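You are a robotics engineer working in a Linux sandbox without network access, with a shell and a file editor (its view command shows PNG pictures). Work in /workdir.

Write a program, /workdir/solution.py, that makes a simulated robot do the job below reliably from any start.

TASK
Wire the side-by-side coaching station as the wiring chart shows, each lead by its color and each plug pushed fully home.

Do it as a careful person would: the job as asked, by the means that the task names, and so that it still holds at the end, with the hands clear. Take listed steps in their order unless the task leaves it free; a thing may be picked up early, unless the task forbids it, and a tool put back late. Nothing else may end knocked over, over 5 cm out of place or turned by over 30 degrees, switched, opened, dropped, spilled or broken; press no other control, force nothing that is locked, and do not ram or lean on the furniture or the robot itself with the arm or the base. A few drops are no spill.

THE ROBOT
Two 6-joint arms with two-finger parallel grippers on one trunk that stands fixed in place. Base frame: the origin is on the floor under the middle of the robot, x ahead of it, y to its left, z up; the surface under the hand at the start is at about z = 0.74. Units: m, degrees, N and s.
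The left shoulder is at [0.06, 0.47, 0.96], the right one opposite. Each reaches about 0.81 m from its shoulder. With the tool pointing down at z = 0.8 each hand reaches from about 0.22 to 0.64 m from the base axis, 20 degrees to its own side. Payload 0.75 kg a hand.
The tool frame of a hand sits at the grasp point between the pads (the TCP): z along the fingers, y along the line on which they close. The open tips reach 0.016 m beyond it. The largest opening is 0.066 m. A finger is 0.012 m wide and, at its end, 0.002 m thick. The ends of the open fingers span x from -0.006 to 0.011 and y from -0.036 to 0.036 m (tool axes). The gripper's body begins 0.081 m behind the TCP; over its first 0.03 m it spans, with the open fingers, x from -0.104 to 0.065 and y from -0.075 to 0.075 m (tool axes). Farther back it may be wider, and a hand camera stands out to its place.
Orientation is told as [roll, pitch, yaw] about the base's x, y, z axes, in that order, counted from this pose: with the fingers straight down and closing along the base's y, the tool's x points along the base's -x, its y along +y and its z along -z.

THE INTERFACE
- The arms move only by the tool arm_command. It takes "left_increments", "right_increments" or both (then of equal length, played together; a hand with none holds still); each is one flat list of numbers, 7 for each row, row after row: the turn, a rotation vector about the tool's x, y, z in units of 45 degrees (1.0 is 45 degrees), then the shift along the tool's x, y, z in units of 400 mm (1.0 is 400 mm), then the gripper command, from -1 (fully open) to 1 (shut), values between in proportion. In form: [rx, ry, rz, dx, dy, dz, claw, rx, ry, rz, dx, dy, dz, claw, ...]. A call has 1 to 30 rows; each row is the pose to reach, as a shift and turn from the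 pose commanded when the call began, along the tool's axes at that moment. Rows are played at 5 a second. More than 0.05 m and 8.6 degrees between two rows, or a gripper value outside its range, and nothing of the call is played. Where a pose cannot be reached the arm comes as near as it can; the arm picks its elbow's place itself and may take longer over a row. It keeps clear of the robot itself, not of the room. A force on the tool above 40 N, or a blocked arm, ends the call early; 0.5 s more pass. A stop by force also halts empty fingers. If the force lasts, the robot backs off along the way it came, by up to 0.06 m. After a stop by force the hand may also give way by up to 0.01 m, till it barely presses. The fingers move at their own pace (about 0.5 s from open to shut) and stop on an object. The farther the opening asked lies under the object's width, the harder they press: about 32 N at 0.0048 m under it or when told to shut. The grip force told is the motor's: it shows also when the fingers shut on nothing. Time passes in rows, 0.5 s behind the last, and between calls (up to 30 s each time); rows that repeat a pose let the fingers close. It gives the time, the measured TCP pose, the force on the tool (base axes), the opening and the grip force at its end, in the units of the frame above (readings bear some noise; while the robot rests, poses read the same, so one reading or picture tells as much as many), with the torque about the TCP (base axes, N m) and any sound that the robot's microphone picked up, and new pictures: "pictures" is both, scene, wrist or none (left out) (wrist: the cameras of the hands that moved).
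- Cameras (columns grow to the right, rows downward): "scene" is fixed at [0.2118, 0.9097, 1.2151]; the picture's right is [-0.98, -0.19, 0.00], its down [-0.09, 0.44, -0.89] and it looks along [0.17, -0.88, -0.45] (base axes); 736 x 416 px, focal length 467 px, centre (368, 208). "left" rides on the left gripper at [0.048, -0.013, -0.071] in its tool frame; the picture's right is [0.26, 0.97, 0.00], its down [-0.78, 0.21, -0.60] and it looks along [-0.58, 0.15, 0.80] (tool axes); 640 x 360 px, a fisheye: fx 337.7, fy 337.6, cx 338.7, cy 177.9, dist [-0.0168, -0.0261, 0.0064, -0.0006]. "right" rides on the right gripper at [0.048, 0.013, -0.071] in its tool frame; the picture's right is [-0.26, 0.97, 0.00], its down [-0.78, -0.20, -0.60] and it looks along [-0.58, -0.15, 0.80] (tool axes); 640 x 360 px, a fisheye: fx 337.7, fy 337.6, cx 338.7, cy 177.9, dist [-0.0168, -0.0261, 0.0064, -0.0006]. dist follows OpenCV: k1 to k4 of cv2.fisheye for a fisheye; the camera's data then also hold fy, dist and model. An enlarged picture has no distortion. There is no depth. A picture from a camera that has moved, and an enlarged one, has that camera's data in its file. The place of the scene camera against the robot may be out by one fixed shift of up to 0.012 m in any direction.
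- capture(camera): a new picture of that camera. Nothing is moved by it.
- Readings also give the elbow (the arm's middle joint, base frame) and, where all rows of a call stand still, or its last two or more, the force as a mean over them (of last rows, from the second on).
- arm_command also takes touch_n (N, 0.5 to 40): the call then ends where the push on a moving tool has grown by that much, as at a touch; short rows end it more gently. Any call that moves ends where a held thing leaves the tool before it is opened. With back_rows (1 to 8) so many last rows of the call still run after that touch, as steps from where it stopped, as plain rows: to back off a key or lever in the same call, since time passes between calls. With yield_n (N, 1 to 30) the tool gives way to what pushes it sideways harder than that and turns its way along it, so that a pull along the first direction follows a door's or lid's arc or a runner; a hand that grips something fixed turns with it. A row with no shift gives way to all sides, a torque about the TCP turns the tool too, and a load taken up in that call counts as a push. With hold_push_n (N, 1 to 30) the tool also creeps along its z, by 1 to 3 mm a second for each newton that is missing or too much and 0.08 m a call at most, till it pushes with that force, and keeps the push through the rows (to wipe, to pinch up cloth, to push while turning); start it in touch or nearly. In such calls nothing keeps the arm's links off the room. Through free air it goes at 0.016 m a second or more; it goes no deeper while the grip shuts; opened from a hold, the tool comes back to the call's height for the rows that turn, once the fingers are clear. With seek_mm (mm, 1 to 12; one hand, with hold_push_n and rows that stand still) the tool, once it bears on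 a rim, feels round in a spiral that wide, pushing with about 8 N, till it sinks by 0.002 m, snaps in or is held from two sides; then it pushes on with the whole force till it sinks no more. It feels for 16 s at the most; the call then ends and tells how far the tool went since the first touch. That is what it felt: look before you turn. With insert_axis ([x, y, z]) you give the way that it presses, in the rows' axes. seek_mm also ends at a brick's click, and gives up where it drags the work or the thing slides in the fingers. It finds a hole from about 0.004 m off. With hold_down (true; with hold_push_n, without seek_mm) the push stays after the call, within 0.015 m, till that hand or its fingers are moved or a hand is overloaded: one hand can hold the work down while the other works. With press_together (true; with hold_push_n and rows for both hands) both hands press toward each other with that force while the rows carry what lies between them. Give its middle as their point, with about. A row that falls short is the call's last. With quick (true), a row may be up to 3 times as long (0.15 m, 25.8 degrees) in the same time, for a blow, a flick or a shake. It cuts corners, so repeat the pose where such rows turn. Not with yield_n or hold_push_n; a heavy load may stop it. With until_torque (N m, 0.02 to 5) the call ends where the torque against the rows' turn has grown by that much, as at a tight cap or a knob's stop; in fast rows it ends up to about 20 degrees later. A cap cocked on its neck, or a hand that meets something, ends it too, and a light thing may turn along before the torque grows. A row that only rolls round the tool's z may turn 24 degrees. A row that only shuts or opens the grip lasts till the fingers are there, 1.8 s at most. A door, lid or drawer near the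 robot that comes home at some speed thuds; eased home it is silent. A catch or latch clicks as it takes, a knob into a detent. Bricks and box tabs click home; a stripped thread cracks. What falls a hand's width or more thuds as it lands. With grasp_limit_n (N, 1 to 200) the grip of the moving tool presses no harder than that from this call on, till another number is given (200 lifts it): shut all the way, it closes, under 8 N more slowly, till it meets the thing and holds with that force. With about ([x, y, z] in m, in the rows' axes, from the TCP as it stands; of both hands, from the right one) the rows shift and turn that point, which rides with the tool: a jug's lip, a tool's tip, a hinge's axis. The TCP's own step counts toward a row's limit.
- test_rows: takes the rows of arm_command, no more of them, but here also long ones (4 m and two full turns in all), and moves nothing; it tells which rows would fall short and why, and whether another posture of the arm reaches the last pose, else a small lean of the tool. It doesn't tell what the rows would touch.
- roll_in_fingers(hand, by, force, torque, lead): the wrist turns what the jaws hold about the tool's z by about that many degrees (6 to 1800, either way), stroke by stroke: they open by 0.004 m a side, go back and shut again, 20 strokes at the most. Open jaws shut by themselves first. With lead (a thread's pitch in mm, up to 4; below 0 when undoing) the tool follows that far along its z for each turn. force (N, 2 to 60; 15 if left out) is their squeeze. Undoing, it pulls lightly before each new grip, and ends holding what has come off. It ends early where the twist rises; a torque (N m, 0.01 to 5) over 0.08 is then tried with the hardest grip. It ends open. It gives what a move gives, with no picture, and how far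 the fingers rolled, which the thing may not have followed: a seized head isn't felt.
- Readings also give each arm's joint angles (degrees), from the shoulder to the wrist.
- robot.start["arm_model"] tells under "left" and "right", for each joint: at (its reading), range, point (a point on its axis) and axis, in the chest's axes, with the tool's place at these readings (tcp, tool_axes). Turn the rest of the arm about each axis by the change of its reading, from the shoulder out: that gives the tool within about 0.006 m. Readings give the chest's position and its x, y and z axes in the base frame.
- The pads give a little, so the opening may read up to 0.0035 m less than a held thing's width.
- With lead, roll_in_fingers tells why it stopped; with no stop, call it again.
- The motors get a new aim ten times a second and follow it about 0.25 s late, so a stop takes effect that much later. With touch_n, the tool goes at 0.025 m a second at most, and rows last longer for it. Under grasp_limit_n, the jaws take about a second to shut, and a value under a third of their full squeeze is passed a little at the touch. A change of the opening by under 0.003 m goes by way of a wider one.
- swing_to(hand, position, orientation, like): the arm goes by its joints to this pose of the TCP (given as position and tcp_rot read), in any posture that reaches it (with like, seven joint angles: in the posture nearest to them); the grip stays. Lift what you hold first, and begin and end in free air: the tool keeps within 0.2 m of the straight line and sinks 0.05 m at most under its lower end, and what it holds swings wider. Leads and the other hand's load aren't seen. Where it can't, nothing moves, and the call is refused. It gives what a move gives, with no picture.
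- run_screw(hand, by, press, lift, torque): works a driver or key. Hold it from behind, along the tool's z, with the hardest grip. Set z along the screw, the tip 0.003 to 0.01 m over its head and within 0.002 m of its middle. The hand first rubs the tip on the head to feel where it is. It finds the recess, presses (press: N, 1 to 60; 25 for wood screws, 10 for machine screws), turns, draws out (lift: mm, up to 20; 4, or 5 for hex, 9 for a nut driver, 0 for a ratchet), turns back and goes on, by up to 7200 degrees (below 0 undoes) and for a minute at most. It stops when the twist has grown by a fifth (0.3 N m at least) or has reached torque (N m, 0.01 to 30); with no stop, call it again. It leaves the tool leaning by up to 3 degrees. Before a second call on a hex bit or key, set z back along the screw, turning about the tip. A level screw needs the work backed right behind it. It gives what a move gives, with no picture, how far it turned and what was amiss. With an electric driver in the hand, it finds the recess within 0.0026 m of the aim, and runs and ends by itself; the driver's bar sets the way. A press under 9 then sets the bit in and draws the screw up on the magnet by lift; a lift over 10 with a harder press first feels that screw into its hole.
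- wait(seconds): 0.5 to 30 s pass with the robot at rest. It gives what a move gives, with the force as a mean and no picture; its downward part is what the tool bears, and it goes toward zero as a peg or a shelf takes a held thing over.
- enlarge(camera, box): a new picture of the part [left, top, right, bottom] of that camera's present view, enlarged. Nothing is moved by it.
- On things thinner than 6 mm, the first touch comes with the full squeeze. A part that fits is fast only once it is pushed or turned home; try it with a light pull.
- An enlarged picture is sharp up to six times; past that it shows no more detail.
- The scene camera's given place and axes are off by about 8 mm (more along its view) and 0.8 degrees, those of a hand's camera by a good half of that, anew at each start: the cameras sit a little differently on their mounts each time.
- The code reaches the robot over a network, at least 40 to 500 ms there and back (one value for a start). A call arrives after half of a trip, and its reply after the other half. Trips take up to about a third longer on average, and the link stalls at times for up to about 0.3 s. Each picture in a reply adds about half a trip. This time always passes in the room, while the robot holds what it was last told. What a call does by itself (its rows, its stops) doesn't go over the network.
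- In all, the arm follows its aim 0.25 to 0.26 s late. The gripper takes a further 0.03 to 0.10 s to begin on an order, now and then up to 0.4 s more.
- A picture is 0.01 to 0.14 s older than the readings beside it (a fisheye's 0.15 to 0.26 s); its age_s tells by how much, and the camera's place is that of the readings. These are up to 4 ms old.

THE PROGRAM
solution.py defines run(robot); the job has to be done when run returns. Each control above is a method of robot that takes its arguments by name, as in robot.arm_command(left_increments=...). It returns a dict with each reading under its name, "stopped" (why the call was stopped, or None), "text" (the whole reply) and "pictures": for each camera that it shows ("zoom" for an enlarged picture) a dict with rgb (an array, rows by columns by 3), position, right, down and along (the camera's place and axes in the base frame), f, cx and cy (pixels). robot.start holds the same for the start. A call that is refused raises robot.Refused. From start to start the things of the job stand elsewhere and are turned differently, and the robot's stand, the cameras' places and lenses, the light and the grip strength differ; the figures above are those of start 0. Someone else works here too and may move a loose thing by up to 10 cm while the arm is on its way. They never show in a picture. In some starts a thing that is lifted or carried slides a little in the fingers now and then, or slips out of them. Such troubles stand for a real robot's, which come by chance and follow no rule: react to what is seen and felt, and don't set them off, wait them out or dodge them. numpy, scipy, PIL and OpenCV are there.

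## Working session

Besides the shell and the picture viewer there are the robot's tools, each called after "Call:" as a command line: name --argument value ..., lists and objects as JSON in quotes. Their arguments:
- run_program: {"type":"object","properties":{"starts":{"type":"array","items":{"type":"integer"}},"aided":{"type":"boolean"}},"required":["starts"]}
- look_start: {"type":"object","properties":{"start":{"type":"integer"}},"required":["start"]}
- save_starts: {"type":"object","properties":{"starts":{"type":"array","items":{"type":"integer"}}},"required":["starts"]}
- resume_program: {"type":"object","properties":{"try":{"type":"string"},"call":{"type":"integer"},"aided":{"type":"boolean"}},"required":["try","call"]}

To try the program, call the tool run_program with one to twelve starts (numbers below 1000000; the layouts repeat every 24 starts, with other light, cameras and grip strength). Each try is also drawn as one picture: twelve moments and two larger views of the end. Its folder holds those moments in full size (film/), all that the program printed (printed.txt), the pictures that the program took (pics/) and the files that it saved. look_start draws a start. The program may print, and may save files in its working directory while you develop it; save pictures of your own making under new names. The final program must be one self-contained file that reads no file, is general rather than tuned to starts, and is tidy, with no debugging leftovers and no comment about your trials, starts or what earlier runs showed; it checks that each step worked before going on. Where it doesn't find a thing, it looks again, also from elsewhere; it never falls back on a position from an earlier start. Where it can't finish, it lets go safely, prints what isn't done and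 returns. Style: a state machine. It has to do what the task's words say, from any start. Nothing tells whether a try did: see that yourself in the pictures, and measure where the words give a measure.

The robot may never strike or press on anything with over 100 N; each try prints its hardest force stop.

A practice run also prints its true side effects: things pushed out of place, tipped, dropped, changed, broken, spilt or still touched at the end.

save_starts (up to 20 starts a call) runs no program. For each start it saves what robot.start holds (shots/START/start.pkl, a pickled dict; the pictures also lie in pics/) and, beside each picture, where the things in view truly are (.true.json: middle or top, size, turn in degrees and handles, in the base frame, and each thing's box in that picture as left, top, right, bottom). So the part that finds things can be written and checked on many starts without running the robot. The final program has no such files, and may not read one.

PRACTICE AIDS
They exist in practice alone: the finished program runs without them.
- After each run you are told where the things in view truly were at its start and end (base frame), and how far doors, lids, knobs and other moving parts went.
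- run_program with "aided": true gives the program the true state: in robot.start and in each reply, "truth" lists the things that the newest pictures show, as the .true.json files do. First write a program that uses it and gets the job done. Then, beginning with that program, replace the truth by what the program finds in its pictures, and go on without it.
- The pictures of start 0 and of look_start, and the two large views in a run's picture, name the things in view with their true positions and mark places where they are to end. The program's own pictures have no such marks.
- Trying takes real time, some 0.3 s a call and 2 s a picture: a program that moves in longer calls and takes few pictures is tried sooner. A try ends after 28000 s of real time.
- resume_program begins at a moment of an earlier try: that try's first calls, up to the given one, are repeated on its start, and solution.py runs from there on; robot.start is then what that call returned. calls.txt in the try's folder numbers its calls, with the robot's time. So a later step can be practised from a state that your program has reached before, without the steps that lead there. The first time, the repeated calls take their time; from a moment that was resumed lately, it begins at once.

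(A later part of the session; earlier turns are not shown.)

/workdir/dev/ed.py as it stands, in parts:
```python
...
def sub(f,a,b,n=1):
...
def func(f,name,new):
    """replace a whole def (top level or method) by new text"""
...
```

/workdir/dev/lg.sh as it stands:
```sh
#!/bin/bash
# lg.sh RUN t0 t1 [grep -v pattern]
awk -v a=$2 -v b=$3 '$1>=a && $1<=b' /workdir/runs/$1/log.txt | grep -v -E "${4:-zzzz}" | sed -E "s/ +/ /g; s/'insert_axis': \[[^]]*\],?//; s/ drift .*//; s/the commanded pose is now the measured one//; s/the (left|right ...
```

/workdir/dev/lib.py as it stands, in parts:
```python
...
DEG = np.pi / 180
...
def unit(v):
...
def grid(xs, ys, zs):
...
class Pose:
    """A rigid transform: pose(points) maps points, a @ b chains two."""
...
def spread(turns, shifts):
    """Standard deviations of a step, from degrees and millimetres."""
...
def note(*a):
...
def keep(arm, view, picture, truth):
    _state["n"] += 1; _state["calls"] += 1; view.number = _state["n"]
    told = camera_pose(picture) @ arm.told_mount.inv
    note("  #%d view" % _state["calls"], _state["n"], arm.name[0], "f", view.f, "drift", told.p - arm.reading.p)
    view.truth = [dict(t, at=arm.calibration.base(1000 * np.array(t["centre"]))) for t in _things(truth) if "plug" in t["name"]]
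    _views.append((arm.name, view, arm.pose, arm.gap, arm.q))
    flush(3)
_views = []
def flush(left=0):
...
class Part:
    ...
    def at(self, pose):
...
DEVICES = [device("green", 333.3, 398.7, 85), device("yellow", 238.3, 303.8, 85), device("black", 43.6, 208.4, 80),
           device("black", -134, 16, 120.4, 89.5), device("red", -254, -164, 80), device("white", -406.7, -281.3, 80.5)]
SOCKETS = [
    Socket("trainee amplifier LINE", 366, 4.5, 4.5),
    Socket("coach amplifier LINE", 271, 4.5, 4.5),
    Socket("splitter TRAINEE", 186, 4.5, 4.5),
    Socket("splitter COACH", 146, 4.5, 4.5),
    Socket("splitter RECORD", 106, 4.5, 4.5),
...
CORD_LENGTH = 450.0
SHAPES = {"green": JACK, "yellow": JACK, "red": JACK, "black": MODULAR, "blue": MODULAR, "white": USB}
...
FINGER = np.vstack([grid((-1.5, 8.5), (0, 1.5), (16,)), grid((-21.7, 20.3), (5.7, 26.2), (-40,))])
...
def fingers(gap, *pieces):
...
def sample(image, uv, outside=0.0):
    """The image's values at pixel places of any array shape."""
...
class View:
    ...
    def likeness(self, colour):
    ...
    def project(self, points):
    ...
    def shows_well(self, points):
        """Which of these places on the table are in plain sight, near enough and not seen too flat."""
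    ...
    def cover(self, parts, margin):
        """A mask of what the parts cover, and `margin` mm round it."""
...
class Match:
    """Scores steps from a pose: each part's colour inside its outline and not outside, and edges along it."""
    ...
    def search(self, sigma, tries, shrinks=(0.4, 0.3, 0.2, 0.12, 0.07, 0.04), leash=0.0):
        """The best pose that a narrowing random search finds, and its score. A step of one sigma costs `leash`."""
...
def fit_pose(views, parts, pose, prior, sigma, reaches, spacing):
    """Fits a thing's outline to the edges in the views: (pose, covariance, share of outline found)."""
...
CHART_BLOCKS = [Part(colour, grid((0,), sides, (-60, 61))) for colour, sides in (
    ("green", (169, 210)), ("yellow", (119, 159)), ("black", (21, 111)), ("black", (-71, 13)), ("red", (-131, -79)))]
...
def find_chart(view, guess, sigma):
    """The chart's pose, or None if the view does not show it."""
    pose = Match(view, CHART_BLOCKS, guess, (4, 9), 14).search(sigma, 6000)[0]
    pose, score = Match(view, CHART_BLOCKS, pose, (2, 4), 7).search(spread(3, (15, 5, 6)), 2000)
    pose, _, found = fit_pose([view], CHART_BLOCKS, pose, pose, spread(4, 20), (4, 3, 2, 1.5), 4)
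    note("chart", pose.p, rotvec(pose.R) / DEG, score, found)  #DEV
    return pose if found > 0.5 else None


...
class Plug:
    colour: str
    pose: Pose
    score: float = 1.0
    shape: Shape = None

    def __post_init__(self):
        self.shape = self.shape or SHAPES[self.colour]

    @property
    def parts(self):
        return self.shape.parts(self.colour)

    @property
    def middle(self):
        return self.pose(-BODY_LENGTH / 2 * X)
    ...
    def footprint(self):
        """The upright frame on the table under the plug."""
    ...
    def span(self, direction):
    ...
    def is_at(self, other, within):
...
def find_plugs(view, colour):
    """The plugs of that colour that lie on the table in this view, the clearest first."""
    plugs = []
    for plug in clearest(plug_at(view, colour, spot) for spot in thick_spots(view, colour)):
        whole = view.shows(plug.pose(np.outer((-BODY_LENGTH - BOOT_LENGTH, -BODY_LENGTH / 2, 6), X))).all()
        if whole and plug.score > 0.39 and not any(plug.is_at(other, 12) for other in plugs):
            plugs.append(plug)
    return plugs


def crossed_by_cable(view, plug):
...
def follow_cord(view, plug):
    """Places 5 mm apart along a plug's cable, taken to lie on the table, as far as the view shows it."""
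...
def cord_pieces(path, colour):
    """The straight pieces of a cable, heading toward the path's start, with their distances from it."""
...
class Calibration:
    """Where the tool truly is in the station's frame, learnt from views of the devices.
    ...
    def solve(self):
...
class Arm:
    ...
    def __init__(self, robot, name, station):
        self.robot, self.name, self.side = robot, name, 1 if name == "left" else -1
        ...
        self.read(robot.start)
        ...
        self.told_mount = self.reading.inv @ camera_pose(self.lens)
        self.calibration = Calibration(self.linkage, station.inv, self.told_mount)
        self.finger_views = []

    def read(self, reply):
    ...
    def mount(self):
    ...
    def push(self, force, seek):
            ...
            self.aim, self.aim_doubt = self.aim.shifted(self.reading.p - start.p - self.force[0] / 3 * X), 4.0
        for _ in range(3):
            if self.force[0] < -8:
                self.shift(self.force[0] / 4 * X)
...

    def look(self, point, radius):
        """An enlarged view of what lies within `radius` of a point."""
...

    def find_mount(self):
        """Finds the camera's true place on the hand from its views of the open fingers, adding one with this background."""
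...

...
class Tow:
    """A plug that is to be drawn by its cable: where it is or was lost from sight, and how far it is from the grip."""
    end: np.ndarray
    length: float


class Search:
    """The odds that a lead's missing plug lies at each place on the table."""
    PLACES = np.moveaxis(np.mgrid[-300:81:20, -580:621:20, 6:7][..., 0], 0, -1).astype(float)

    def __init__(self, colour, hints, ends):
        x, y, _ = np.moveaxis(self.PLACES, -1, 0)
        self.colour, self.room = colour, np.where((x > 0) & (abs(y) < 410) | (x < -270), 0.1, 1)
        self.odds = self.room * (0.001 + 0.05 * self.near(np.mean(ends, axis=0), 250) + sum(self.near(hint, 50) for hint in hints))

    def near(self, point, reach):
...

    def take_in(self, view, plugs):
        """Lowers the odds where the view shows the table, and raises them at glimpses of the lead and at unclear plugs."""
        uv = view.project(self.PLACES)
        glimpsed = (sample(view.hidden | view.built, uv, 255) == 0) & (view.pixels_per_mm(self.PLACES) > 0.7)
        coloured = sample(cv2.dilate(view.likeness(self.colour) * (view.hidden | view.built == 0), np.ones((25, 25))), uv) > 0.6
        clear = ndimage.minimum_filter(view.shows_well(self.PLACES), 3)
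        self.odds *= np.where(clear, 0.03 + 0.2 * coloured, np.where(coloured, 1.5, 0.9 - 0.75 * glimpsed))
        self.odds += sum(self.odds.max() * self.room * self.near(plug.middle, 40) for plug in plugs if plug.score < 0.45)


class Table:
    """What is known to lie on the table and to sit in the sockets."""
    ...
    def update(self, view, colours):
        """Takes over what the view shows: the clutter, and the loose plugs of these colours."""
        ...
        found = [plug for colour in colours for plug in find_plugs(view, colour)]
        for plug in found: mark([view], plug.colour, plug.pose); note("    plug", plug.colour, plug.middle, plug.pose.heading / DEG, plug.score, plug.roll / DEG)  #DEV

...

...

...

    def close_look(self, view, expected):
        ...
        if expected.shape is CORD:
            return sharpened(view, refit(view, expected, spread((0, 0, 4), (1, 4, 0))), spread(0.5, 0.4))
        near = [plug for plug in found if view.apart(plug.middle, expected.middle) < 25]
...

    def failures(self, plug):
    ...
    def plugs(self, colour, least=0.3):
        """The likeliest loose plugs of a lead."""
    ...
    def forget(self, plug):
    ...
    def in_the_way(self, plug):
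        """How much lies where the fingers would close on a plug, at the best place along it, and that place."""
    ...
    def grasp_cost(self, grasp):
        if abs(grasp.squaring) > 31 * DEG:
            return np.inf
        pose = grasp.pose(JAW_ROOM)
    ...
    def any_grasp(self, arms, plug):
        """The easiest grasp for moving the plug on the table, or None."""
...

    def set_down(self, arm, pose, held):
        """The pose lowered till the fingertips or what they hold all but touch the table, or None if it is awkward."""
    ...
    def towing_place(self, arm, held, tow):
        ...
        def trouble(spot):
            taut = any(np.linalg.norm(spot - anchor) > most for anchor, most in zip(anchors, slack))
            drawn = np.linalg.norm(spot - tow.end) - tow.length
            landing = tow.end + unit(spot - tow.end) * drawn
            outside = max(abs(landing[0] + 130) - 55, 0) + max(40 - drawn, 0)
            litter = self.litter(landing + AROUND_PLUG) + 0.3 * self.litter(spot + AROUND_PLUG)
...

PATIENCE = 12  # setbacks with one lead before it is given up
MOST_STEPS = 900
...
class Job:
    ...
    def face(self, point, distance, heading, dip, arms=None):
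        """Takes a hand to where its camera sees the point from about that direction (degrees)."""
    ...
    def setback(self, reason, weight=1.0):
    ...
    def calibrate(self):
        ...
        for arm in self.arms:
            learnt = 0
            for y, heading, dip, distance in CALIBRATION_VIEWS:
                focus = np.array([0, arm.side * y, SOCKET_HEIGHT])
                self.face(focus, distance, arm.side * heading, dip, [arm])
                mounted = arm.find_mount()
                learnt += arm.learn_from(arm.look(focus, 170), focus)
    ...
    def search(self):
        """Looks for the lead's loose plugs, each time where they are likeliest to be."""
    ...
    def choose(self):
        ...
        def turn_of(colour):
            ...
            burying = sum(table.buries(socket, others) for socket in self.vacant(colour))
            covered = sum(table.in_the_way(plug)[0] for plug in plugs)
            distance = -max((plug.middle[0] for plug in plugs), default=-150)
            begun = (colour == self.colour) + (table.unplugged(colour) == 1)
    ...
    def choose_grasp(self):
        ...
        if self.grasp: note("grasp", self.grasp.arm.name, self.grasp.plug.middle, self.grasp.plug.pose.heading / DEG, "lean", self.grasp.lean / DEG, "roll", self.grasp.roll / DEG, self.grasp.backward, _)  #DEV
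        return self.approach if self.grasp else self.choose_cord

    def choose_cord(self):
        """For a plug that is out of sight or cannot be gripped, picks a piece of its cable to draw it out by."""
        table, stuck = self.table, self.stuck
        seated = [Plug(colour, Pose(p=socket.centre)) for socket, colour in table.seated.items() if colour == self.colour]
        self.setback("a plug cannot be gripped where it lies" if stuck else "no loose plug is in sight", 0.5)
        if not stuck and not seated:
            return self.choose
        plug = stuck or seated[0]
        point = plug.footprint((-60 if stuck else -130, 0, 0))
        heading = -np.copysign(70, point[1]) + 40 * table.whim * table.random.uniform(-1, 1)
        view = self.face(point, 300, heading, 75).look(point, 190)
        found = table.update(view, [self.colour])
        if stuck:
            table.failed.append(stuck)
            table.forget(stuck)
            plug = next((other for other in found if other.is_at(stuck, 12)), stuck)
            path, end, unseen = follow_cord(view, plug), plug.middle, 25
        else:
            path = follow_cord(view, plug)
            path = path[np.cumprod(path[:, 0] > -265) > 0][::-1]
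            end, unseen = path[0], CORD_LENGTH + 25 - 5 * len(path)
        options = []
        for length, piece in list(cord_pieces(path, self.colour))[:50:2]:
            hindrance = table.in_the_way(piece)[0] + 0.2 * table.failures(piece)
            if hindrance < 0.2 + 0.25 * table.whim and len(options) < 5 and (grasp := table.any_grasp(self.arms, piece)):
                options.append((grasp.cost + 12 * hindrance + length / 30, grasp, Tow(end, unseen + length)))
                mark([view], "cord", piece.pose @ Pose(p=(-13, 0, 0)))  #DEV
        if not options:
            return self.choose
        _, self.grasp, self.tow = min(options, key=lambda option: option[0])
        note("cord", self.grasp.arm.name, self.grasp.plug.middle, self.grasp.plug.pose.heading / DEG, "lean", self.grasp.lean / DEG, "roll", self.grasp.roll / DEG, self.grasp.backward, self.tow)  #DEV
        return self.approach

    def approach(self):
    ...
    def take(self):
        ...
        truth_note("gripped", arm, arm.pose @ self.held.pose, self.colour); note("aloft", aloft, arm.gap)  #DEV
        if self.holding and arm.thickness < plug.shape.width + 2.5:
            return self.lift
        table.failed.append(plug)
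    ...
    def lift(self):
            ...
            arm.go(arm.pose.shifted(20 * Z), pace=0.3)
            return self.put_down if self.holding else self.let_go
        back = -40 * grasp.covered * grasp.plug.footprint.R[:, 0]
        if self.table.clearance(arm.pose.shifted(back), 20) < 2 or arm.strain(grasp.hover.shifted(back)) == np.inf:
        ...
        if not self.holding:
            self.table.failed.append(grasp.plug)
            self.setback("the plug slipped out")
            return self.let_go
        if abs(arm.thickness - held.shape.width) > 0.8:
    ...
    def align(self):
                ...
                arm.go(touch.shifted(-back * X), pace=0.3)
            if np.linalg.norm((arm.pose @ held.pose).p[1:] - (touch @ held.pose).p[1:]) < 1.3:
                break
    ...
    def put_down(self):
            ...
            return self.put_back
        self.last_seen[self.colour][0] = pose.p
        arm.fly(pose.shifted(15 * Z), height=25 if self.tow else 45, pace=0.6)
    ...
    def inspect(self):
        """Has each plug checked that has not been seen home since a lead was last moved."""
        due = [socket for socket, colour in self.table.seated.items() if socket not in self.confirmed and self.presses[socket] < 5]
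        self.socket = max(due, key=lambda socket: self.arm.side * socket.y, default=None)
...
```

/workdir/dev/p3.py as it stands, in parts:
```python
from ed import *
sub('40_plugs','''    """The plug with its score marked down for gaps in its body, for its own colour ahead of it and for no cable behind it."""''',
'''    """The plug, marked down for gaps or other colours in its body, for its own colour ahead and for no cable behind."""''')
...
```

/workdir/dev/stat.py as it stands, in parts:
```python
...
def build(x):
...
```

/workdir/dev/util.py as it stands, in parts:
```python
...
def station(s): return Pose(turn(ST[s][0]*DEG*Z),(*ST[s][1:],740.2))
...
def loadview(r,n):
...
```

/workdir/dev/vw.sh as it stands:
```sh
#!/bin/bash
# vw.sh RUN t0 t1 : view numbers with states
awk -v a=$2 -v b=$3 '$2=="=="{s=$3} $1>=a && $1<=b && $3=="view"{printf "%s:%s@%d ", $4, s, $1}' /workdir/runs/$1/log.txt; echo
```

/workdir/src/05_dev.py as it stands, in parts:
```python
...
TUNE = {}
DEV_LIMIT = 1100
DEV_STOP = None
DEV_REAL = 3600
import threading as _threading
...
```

View /workdir/v/a.png

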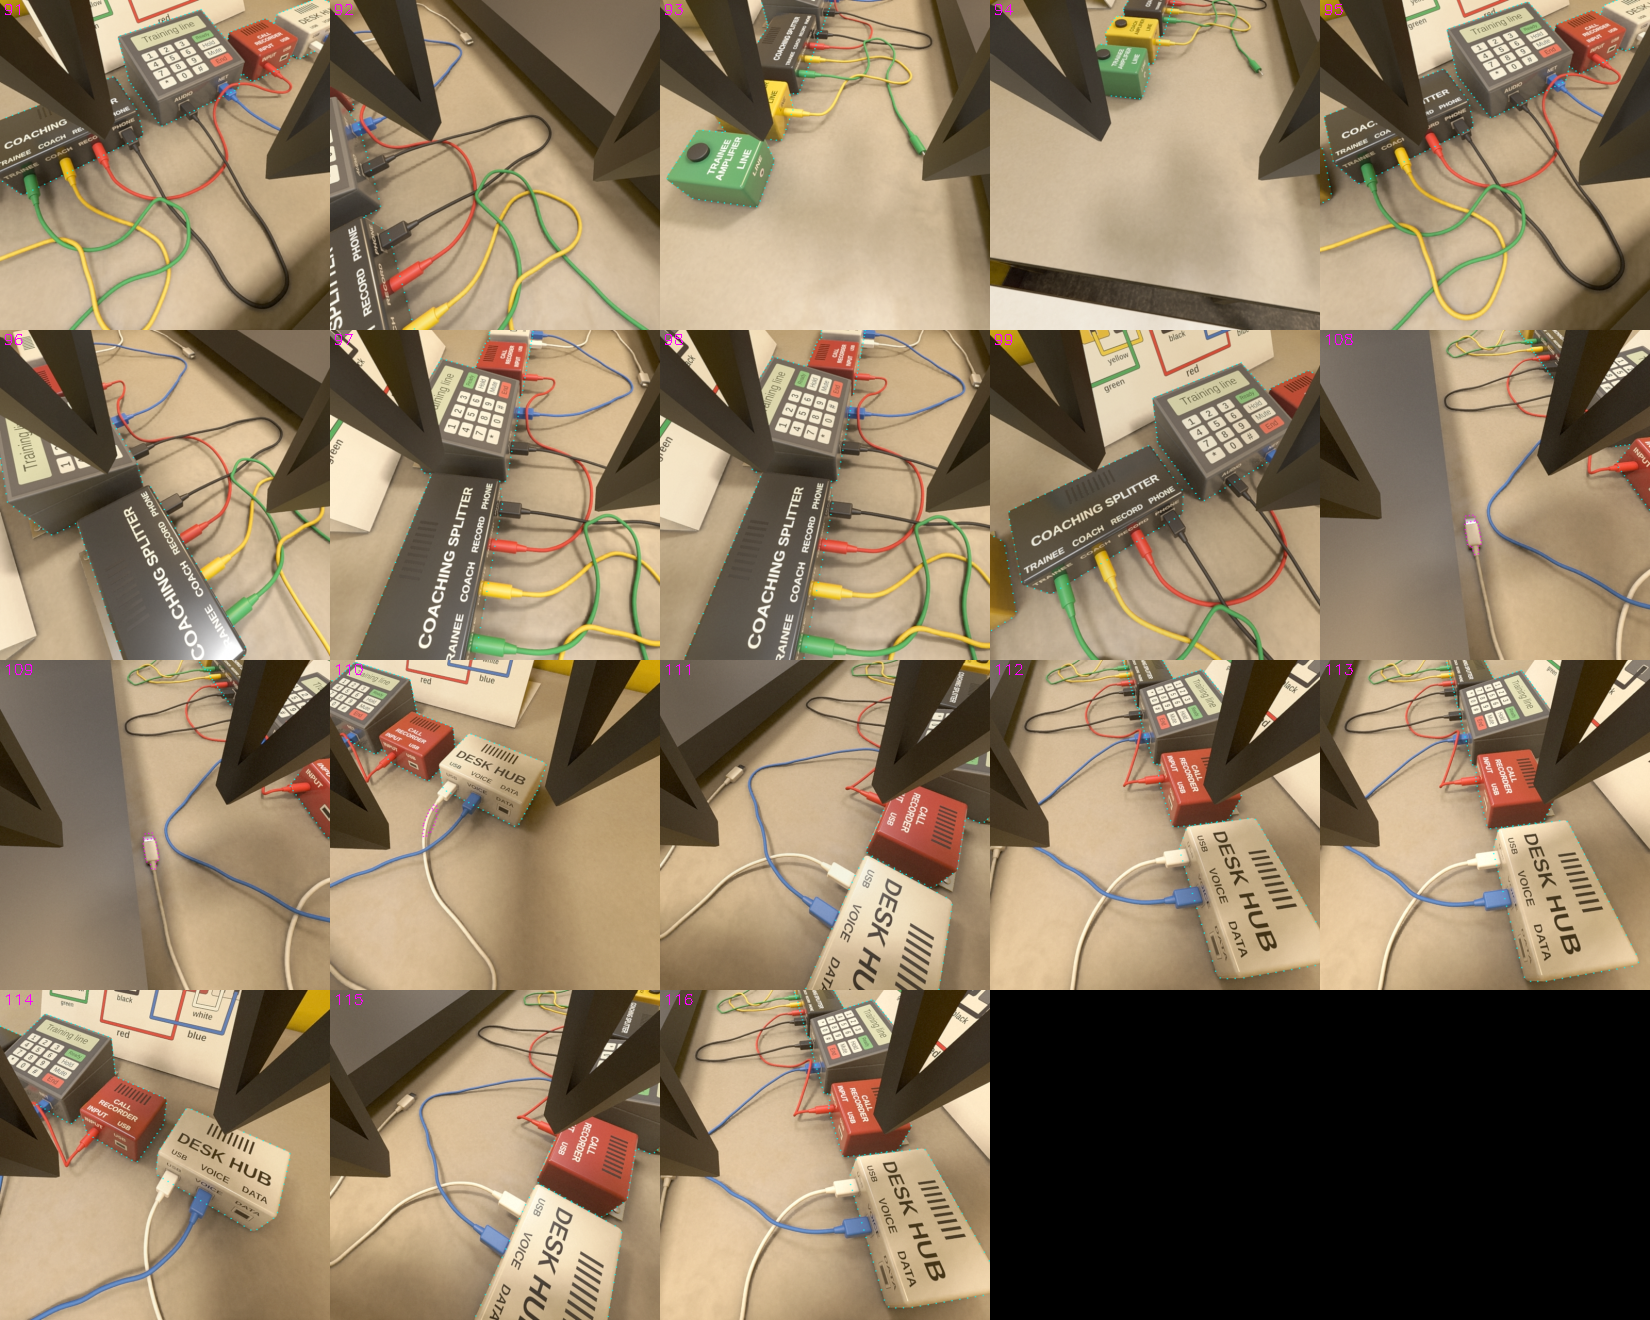

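```bash
cd /workdir/dev; ./lg.sh 015_start27 160 253 "located|learn|order|fits" | cut -c1-200 | grep -v "== \|view"; ./lg.sh 015_start39 295 377 "located|learn|order|fits" | cut -c1-200 | grep "TRUTH\|hold_push\|pose \|seat\|in hand"; ./vw.sh 015_start27 160 253; ./vw.sh 015_start39 285 377
```

```text
 161.3 #48 l [ 25.6 467.6 66.4] F [-0.5 -0.2 -2.4] gap 10.6   [ 0.03 -0.2 0.47 0.03 -0.34 0.08] [0.89 0.55 0.44]
 161.3 lifted 0.42 [ 0. 0.06 -0.01 0.41 -0.1 -0.14]
 161.3 pose lifted [ 20.32 478.81 56.3 ] [ 0.02 0.06 115.45]
 161.3 TRUTH lifted [0.554, 0.557, 0.798] err [-21.99 -4.18 1.55] yaw 25.0 tilt 90 [0.791, 0.804]
 169.1 #50 l [-44.6 151.2 32.3] F [-0.3 0.2 1.4] gap 10.6   [ 0.02 -0.46 -0.47 1.3 0.26 -0.47] [-1.23 5.11 -6. ]
 169.1 in hand 0.43 [ 0. -0.64 0.45 0.19 0.2 0.03]
 169.1 pose align [-32.06 151.48 22.22] [ 1.27 -0.57 0.24]
 169.1 TRUTH align [0.486, 0.241, 0.762] err [-22.45 -2.62 -0.21] yaw -90.0 tilt 89 [0.755, 0.769]
 171.2 #52 l [-37.1 148.1 37.1] F [-4.2 2.9 0.8] gap 10.6   [ 0.12 0.02 -0.34 0.41 0.56 -0.26] [ 0.94 2.05 -1.37]
 172.9 #53 l [-33.1 146.3 38.8] F [-4.2 2.3 0.2] gap 10.6   [-0.05 0.17 -0.26 0.31 0.38 -0.5 ] [0.44 0.33 0.32]
 173.9 #54 l [-29.5 145.9 39.1] F [-5. 1.8 0.7] gap 10.6   [-0.07 0.13 -0.11 0.1 -0.05 0.16] [-0.54 -0.13 0.69]
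 173.9 pose before [-17.04 145.82 28.89] [ 0.09 -0.01 -0.29]
 173.9 TRUTH before [0.501, 0.235, 0.769] err [-22.47 -3.09 -0. ] yaw -90.0 tilt 89 [0.762, 0.776]
 192.2 #55 l [-13.3 144.8 37.3] F [-11.9 -1.6 6.4] gap 10.6 {'hold_push_n': 19, 'seek_mm': 1.5, } went: [0.0044, -0.0005, -0.0007]
 193.8 #56 l [-13.3 145. 37.6] F [-8.5 -1.8 3.7] gap 10.6 
 194.8 #57 l [-13.7 145.3 37.6] F [-1.5 -4.8 4.3] gap 10.6 
 194.8 pose pushed [ -0.77 145.46 27.9 ] [ 1.17 -2.6 -0.27]
 194.8 TRUTH pushed [0.517, 0.235, 0.768] err [-22.75 -2.75 0.47] yaw -90.0 tilt 91 [0.761, 0.775]
 212.4 #58 l [-12.6 145.6 40.8] F [-14.9 -2.7 6.4] gap 10.6 {'hold_push_n': 24, 'seek_mm': 4, } went: [0.0006, 0.0009, 0.0033]
 214.3 #59 l [-12.7 145.9 40.2] F [-9. -5.7 8.2] gap 10.6 
 215.4 #60 l [-12.9 146. 40. ] F [-5.3 -6.6 5.3] gap 10.6 
 215.4 pose pushed [ -0.01 145.71 30.23] [-2.46 -2.16 0.4 ]
 215.4 TRUTH pushed [0.517, 0.235, 0.769] err [-23.51 -2.86 -0.94] yaw -91.0 tilt 87 [0.761, 0.777]
 216.8 #61 l [-12.7 147.1 39.5] F [-5.4 -5.8 3.4] gap 19.7 
 218.6 #62 l [-11.7 162.7 90.3] F [ 4.4 -2. -1.6] gap 20.5 
 223.4 #63 l [-26.1 158.8 177.1] F [ 2.2 -1.5 -1.3] gap 65.6   [ 2.2 6.27 -8.49 -0.6 7.31 2.33] [ 0.22 20.37 13.38]
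 223.4 seat 0.56 [-1.83 0.37 -0.84] splitter COACH
 223.4 !! the plug is not fully home
 229.3 #65 l [-47.8 143. 77.5] F [ 0.5 -0.2 1.8] gap 25.6   [-0.37 0.09 0.47 0.38 -0.28 -0.47] [ 1.15 -3.39 3.14]
 230.5 #66 l [-44. 146.4 58.6] F [-3.3 1.6 1.5] gap 25.6   [ 0.11 0.01 0.36 -0.55 -0.41 0.44] [ 0.93 -0.01 1.26]
 231.7 #67 l [-39.5 145.9 41.4] F [-3.5 1.9 1.4] gap 25.6   [ 0.08 -0.01 0.25 -0.2 -0. 0.21] [ 1.44 -0.47 0.99]
 232.7 #68 l [-36.1 146.3 39.6] F [-3.2 1.6 2.5] gap 25.6   [ 0.06 -0.06 0.15 -0.07 0.01 0.15] [ 0.86 -0.03 0.19]
 234.0 #69 l [-35.9 146.2 39.3] F [-4.8 1.4 1. ] gap 5.9 
 239.8 #70 l [-33.5 145. 37.2] F [-4.4 2.9 1.9] gap 5.9 {'hold_push_n': 24, 'seek_mm': 4, } went: [0.0025, -0.0011, 0.0] | heard: snap | stopped in row 6 (left hand): it sank and bears again, or is he
 241.8 #71 l [-33.4 144.1 37.3] F [ 1.2 -0.3 0.5] gap 17.9 
 243.6 #72 l [-42.3 146.1 84. ] F [ 3. -2. -1.7] gap 17.9 
 248.8 #73 l [-26. 137.7 159.8] F [-5.6 3.2 -0.4] gap 65.9   [-0.03 -0.61 0.32 -0.09 -0.09 0.29] [ 0.27 -0.74 -3.88]
 248.8 seat 0.54 [-0.25 -0.14 -0.45] splitter COACH
 296.2 pose gripped [-106.24 -25.74 5.89] [-26.59 -17.69 65. ]
 296.2 TRUTH gripped [0.421, -0.048, 0.746] err [-3.92 -2.05 0.64] yaw -23.0 tilt 90 [0.74, 0.752]
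 299.3 pose lifted [-122.97 -25.37 54.55] [-26.6 -17. 65.31]
 299.3 TRUTH lifted [0.403, -0.047, 0.795] err [-5.18 -1.33 0.87] yaw -23.0 tilt 90 [0.789, 0.801]
 306.0 in hand 0.49 [ 0. -0.58 0.11 -0.03 0.11 0.22]
 306.0 pose align [-34.64 105.38 27.6 ] [-0.4 -0.02 0.03]
 306.0 TRUTH align [0.485, 0.094, 0.767] err [-4.18 -1.52 -0.38] yaw -90.0 tilt 90 [0.759, 0.776]
 310.1 pose before [-16.78 105.08 27.87] [0.02 0.13 0.05]
 310.1 TRUTH before [0.502, 0.095, 0.768] err [-5.04 -0.28 0.31] yaw -90.0 tilt 90 [0.759, 0.776]
 313.6 #112 l [-20.2 104.4 41.3] F [-1.7 1.8 4.9] gap 10.4 {'hold_push_n': 19, 'seek_mm': 1.5, } went: [0.0072, 0.0, -0.003] | stopped in row 6 (left hand): it sank and bears again, or is held from tw
 313.6 pose pushed [ -5.78 104.79 23.3 ] [0.63 2.53 1. ]
 313.6 TRUTH pushed [0.513, 0.094, 0.764] err [-5.05 -0.84 0.41] yaw -85.0 tilt 99 [0.753, 0.776]
 316.8 in hand 0.52 [ 0.12 -13.4 -0.8 1.03 0.1 1.68]
 316.8 pose align [-30.83 107.43 26.57] [ 0.4 -13.19 -1.12]
 316.8 TRUTH align [0.487, 0.096, 0.765] err [-6.21 -1.78 1.09] yaw -88.0 tilt 99 [0.754, 0.777]
 322.3 pose before [-16.81 106.28 27.36] [ 0.13 -0.05 -0.09]
 322.3 TRUTH before [0.501, 0.095, 0.769] err [-5.94 -1.47 1.79] yaw -91.0 tilt 85 [0.759, 0.778]
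 326.5 #119 l [-12.6 105. 45.8] F [-6.4 6.5 -2.9] gap 10.4 {'hold_push_n': 19, 'seek_mm': 2.5, } went: [0.0105, 0.0006, -0.0008] | stopped in row 6 (left hand): it sank and bears again, or is held fro
 326.5 pose pushed [ -1.29 105.52 26.29] [ 1.45 2.46 -1.02]
 326.5 TRUTH pushed [0.517, 0.095, 0.769] err [-5.46 -0.95 2.37] yaw -90.0 tilt 88 [0.76, 0.777]
 343.9 #120 l [-12.1 105.2 49.3] F [-11.6 3.1 -10.9] gap 10.4 {'hold_push_n': 24, 'seek_mm': 4, } left hand out of reach, approached as far as the arm can: row 4, 6 (row 4: joint 2 at its end (1 is at
 345.6 pose pushed [ -1.62 105.8 28.64] [ 1.29 4.63 -1.91]
 345.6 TRUTH pushed [0.516, 0.095, 0.771] err [-6.17 -1.39 1.6 ] yaw -92.0 tilt 83 [0.76, 0.781]
 352.9 seat 0.6 [-3.34 0.27 -0.28] splitter RECORD
 369.4 #131 l [-35. 104.3 39.2] F [ 0.4 -1.2 0.8] gap 5.9 {'hold_push_n': 24, 'seek_mm': 4, } went: [0.0032, -0.0011, 0.0017] | heard: snap | stopped in row 6 (left hand): it sank and bears again, or 
25:lift@161 26:align@169 27:check@223 28:check@248 
35:approach@285 36:lift@299 37:align@306 38:insert@313 39:align@316 40:check@352 
```

```bash
cd /workdir/dev; cp -r ../src src_v4; cat > p4.py <<'E'
from ed import *
# memory
sub('05_dev','''    _views.append((arm.name, view, arm.pose, arm.gap, arm.q))
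    flush(3)''','''    flush()
    _views.append((arm.name, view, arm.pose, arm.gap, arm.q))''')
sub('60_arm','''        self.calibration = Calibration(self.linkage, station.inv, self.told_mount)
        self.finger_views = []
''','''        self.calibration = Calibration(self.linkage, station.inv, self.told_mount)
''')
func('60_arm','find_mount','''
    def find_mount(self, views):
        """Finds the camera's true place on the hand from views of the open fingers, adding one with this background."""
        view = self.look(self.pose((0, 0, 5)), 62)
        view.pose, view.hidden, view.built = Pose(), 0 * view.hidden, view.hidden | view.built
        parts, sigma = [part.at(self.told_mount.inv) for part in fingers(self.gap, FINGER)], spread(0.4, (4, 4, 8))
        guesses = [Match(view, parts, Pose(p=depth * Z), (1, 3), 3).search(sigma, 2000)[0] for depth in (-7, 7)]
        view.maps.clear()
        views.append(view)
        fits = [fit_pose(views, parts, guess, Pose(), sigma, (2, 1, 0.5, 0.4), 2)
                for guess in guesses + [self.mount.inv @ self.told_mount]]
        pose, _, found = max(fits, key=lambda fit: fit[2])
        self.calibration.mount = self.told_mount @ pose.inv
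        self.calibration.solve()
        note("mount", self.name, self.mount.p, found)  #DEV
        return found > 0.7
''')
sub('80_job','            learnt = 0\n','            learnt, finger_views = 0, []\n')
sub('80_job','arm.find_mount()','arm.find_mount(finger_views)')
# leads lying over a plug
sub('40_plugs','''    shape: Shape = None

''','''    shape: Shape = None
    under: frozenset = frozenset()  # the colours of the leads that lie over it

''')
sub('40_plugs','''            plugs.append(plug)
    return plugs

''','''            plugs.append(replace(plug, under=leads_over(view, plug)))
    return plugs


def leads_over(view, plug):
    """The colours of the other leads that lie over the plug's body or boot."""
    uv = view.project(plug.pose(np.outer(range(-42, -1), X)) + 4 * Z)
    return frozenset(colour for colour in SHAPES if colour != plug.colour and np.sum(sample(view.likeness(colour), uv) > 0.8) >= 3)

''')
sub('80_job','''            covered = sum(table.in_the_way(plug)[0] for plug in plugs)
''','''            covered = sum(table.in_the_way(plug)[0] for plug in plugs) + 2.3 * any(plug.under & set(leads) for plug in plugs)
''')
sub('70_plan','plug.score, plug.roll / DEG)  #DEV','plug.score, plug.roll / DEG, *plug.under)  #DEV')
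# towing
sub('70_plan','''    length: float

''','''    length: float

    def landing(self, spot):
        """Where the plug comes to lie if the grip is taken to this spot."""
        return self.end + unit(spot - self.end) * max(np.linalg.norm(spot - self.end) - self.length, 0)

''')
sub('70_plan','''            drawn = np.linalg.norm(spot - tow.end) - tow.length
            landing = tow.end + unit(spot - tow.end) * drawn
''','''            drawn, landing = np.linalg.norm(spot - tow.end) - tow.length, tow.landing(spot)
''')
sub('80_job','self.last_seen[self.colour][0] = pose.p','self.last_seen[self.colour][0] = self.tow.landing(pose.p) if self.tow else pose.p')
sub('80_job','''        if self.holding and arm.thickness < plug.shape.width + 2.5:
''','''        if (self.holding or self.tow) and arm.thickness < plug.shape.width + 2.5:  # a cable may be caught above the shut tips
''')
sub('80_job','''            return self.put_down if self.holding else self.let_go
''','''            self.table.failed.append(grasp.plug)
            return self.put_down
''')
sub('70_plan','spread((0, 0, 4), (1, 4, 0))','spread((0, 0, 4), (1, 5.5, 0))')
func('80_job','choose_cord','''
    def choose_cord(self):
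        """For a plug that is out of sight or cannot be gripped, picks a piece of its cable to draw it out by."""
        self.setback("a plug cannot be gripped where it lies" if self.stuck else "no loose plug is in sight", 0.5)
        options = self.tows_from_loose(self.stuck) if self.stuck else []
        for socket, colour in self.table.seated.items():
            if colour == self.colour and not options:
                options = self.tows_from_seated(Plug(colour, Pose(p=socket.centre)))
        if not options:
            return self.choose
        _, self.grasp, self.tow = min(options, key=lambda option: option[0])
        note("cord", self.grasp.arm.name, self.grasp.plug.middle, self.grasp.plug.pose.heading / DEG, "lean", self.grasp.lean / DEG, "roll", self.grasp.roll / DEG, self.grasp.backward, self.tow)  #DEV
        return self.approach

    def look_behind(self, plug, distance):
        """Looks at the cable this far behind a plug: the view, and the lead's loose plugs in it."""
        point = plug.footprint(-distance * X)
        heading = -np.copysign(70, point[1]) + 40 * self.table.whim * self.table.random.uniform(-1, 1)
        view = self.face(point, 300, heading, 75).look(point, 190)
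        return view, self.table.update(view, [plug.colour])

    def tows_from_loose(self, plug):
        view, found = self.look_behind(plug, 60)
        self.table.failed.append(plug)
        self.table.forget(plug)
        plug = next((other for other in found if other.is_at(plug, 12)), plug)
        return self.table.tows(self.arms, follow_cord(view, plug), plug.colour, Tow(plug.middle, 25))

    def tows_from_seated(self, plug):
        path = follow_cord(self.look_behind(plug, 130)[0], plug)
        path = path[np.cumprod(path[:, 0] > -265) > 0][::-1]
        return self.table.tows(self.arms, path, plug.colour, Tow(path[0], CORD_LENGTH + 25 - 5 * len(path)))
''')
sub('70_plan','''    def set_down(self, arm''','''    def tows(self, arms, path, colour, tow):
        """Ways (cost, grasp, tow) of gripping a cable along this path; `tow` holds for the path's start."""
        options = []
        for length, piece in list(cord_pieces(path, colour))[:50:2]:
            hindrance = self.in_the_way(piece)[0] + 0.2 * self.failures(piece)
            if hindrance < 0.2 + 0.25 * self.whim and len(options) < 5 and (grasp := self.any_grasp(arms, piece)):
                options.append((grasp.cost + 12 * hindrance + length / 30, grasp, replace(tow, length=tow.length + length)))
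        return options

    def set_down(self, arm''')
# roll limit
sub('70_plan','''        if abs(grasp.squaring) > 31 * DEG:
''','''        upper_finger = (grasp.width + 3) * abs(np.sin(grasp.roll))
        if abs(grasp.squaring) > 31 * DEG or upper_finger > grasp.plug.middle[2] + grasp.plug.span(Z) / 2 - 0.3:
''')
# search
sub('70_plan','np.where((x > 0) & (abs(y) < 410) | (x < -270), 0.1, 1)','np.where((x > -10) & (abs(y) < 410) | (x < -270), 0.03, 1)')
func('70_plan','take_in','''
    def take_in(self, view, plugs):
        """Lowers the odds where the view shows the table, and raises them where the lead leaves it and at unclear plugs."""
        uv = view.project(self.PLACES)
        lead = view.likeness(self.colour) * (view.hidden | cv2.dilate(view.built, np.ones((41, 41))) == 0)
        coloured = sample(cv2.dilate(lead, np.ones((25, 25))), uv) > 0.6
        clear = ndimage.minimum_filter(view.shows_well(self.PLACES), 3)
        leaving = np.minimum(8 * ndimage.gaussian_filter(np.float32(coloured & ~clear), 2), 1)
        self.odds *= (1 - 0.8 * self.near(self.likeliest, 60)) * np.where(clear, 0.03 + 0.15 * coloured, 0.7 + 4 * leaving)
        self.odds += sum(self.odds.max() * self.room * self.near(plug.middle, 40) for plug in plugs if plug.score < 0.45)
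''')
# alignment
sub('80_job','''        for _ in range(3):
            for back in (11.5, 7, 2.5):''','''        for tolerance in (0.9, 1.1, 1.3, 1.5):
            for back in (11.5, 7, 2.5):''')
sub('80_job','.p[1:]) < 1.3:','.p[1:]) < tolerance:')
sub('80_job','PATIENCE = 12','PATIENCE = 16')
E
python p4.py; cat > build.sh <<'E'
#!/bin/bash
# build.sh -> solution.py with logs ; build.sh final -> stripped
cd /workdir; cat src/[0-9]*.py > dev/lib.py
sed '/^#DEV{/,/^#DEV}/d; /#DEV$/d' dev/lib.py > dev/final.py
if [ "$1" = final ]; then cp dev/final.py solution.py; else cp dev/lib.py solution.py; fi
E
./build.sh; cat > lint.py <<'E'
import ast,re,builtins,symtable
s=open('/workdir/dev/final.py').read();t=ast.parse(s);ns={};exec(s,ns)
def walk(tb):
    for y in tb.get_symbols():
        if y.is_global() and y.is_referenced() and y.get_name() not in ns and not hasattr(builtins,y.get_name()): print('undefined',y.get_name(),tb.get_name())
    for c in tb.get_children(): walk(c)
walk(symtable.symtable(s,'f','exec'))
words=re.findall(r'\w+',s)
names={n.name for n in ast.walk(t) if isinstance(n,(ast.FunctionDef,ast.ClassDef))}|{k for k in ns}|{n.attr for n in ast.walk(t) if isinstance(n,ast.Attribute) and isinstance(n.ctx,ast.Store)}
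used={n.id for n in ast.walk(t) if isinstance(n,ast.Name) and isinstance(n.ctx,ast.Load)}|{n.attr for n in ast.walk(t) if isinstance(n,ast.Attribute) and isinstance(n.ctx,ast.Load)}
print('unused',[n for n in names-used if not n.startswith('__')])
for f in ast.walk(t):
    if isinstance(f,ast.FunctionDef):
        st={n.id for n in ast.walk(f) if isinstance(n,ast.Name) and isinstance(n.ctx,ast.Store)}|{a.arg for a in f.args.args};ld={n.id for n in ast.walk(f) if isinstance(n,ast.Name) and isinstance(n.ctx,ast.Load)}
        if st-ld-{'_','self'}: print('unused local',f.name,st-ld-{'_','self'})
L=s.split('\n');print(len(L),'lines; over 120:',sum(len(l)>120 for l in L),'max',max(map(len,L)))
E
python lint.py; python - <<'E'
from util import *
for r in ('24','34','36','39','46','47'):
  t=Table();print(r)
  L=open(f'/workdir/runs/015_start{r}/log.txt').read().split('== survey')[1].split('== choose')[0]
  import re
  for n in re.findall(r'view (\d+)',L):
    v=loadview('015_start'+r,int(n));v.built=v.cover(DEVICES,2.0);t.update(v,SHAPES)
  print([(c,p.middle.round(),set(p.under)) for c in SHAPES for p in t.plugs(c) if p.under])
E
```

```text
undefined colour top
undefined sides top
undefined y top
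unused []
unused local find_chart {'score'}
unused local inspect {'colour'}
1970 lines; over 120: 44 max 146
24
[('yellow', array([-160.,  344.,    6.]), {'green'})]
34
[]
36
[]
39
[]
46
[]
47
[]
```

```bash
cd /workdir/dev; python - <<'E'
from ed import *
sub('40_plugs','plug.pose(np.outer(range(-42, -1), X)) + 4 * Z','plug.footprint(grid(range(-40, -1), (-3, 0, 3), (plug.middle[2] + 3,)))')
sub('40_plugs','''    return frozenset(colour for colour in SHAPES if colour != plug.colour and np.sum(sample(view.likeness(colour), uv) > 0.8) >= 3)''','''    return frozenset(colour for colour in SHAPES if np.sum(sample(view.likeness(colour), uv) > 0.7) > 4) - {plug.colour}''')
sub('35_chart','''    pose, score = Match(view, CHART_BLOCKS, pose, (2, 4), 7).search(spread(3, (15, 5, 6)), 2000)''','''    pose = Match(view, CHART_BLOCKS, pose, (2, 4), 7).search(spread(3, (15, 5, 6)), 2000)[0]''')
sub('35_chart','/ DEG, score, found)','/ DEG, found)')
sub('80_job','for socket, colour in self.table.seated.items() if socket not in self.confirmed','for socket in self.table.seated if socket not in self.confirmed')
E
./build.sh; python - <<'E'
from util import *
import re
for r in ('24','27','34','36','39','45','46','47'):
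  t=Table()
  L=open(f'/workdir/runs/015_start{r}/log.txt').read().split('== survey')[1].split('== choose')[0]
  for n in re.findall(r'view (\d+)',L):
    v=loadview('015_start'+r,int(n));v.built=v.cover(DEVICES,2.0);t.update(v,SHAPES)
  print(r,[(c,p.middle.round(),set(p.under)) for c in SHAPES for p in t.plugs(c) if p.under])
t=Table();t.seated={SOCKETS[2]:'green'};s=Search('green',[np.array([-105,50,20.])],[SOCKETS[0].centre])
for n in (91,92,93,94):
    v=loadview('015_start45',n);v.built=v.cover(DEVICES,2.0);s.take_in(v,t.update(v,['green']));print(s.likeliest)
E
```

```text
24 [('green', array([-150.,  478.,    6.]), {'black'}), ('yellow', array([-160.,  344.,    6.]), {'green'}), ('blue', array([-108., -229.,    6.]), {'black'}), ('white', array([-109., -301.,    5.]), {'blue'})]
27 [('blue', array([ -50., -203.,    6.]), {'black'})]
34 [('blue', array([ -84., -247.,    6.]), {'black'}), ('blue', array([ -36., -248.,    6.]), {'black'})]
36 []
39 [('green', array([-196.,  255.,    6.]), {'black'})]
45 [('blue', array([-138., -214.,    6.]), {'black'}), ('blue', array([ -90., -212.,    6.]), {'black'})]
46 []
47 [('green', array([-228.,  410.,    6.]), {'black'}), ('blue', array([-107., -226.,    6.]), {'black'})]
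[-160.  160.    6.]
[-120.  240.    6.]
[-40. 180.   6.]
[-200.  260.    6.]
```

```bash
cd /workdir/dev; python - <<'E'
from ed import *
sub('40_plugs','''    return frozenset(colour for colour in SHAPES if np.sum(sample(view.likeness(colour), uv) > 0.7) > 4) - {plug.colour}''','''    own = sample(view.likeness(plug.colour), uv)
    return frozenset(colour for colour in SHAPES if np.sum(sample(view.likeness(colour), uv) > own + 0.7) > 4)''')
sub('40_plugs','grid(range(-40, -1), (-3, 0, 3), (plug.middle[2] + 3,))','grid(range(-28, -1), (-3, 0, 3), (plug.middle[2] + 3,))')
sub('40_plugs',"lie over the plug's body or boot","lie over the plug's body")
E
./build.sh; python - <<'E'
from util import *
import re
for r in ('24','27','34','36','39','45','46','47'):
  t=Table()
  L=open(f'/workdir/runs/015_start{r}/log.txt').read().split('== survey')[1].split('== choose')[0]
  for n in re.findall(r'view (\d+)',L):
    v=loadview('015_start'+r,int(n));v.built=v.cover(DEVICES,2.0);t.update(v,SHAPES)
  print(r,[(c,p.middle.round(),set(p.under)) for c in SHAPES for p in t.plugs(c) if p.under])
E
sed -i 's/^DEV_LIMIT = 1100/DEV_LIMIT = 1500/; s/^DEV_REAL = 3600/DEV_REAL = 5000/' ../src/05_dev.py; ./build.sh
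```

```text
24 [('white', array([-109., -301.,    5.]), {'blue'})]
27 []
34 []
36 []
39 []
45 []
46 []
47 []
```

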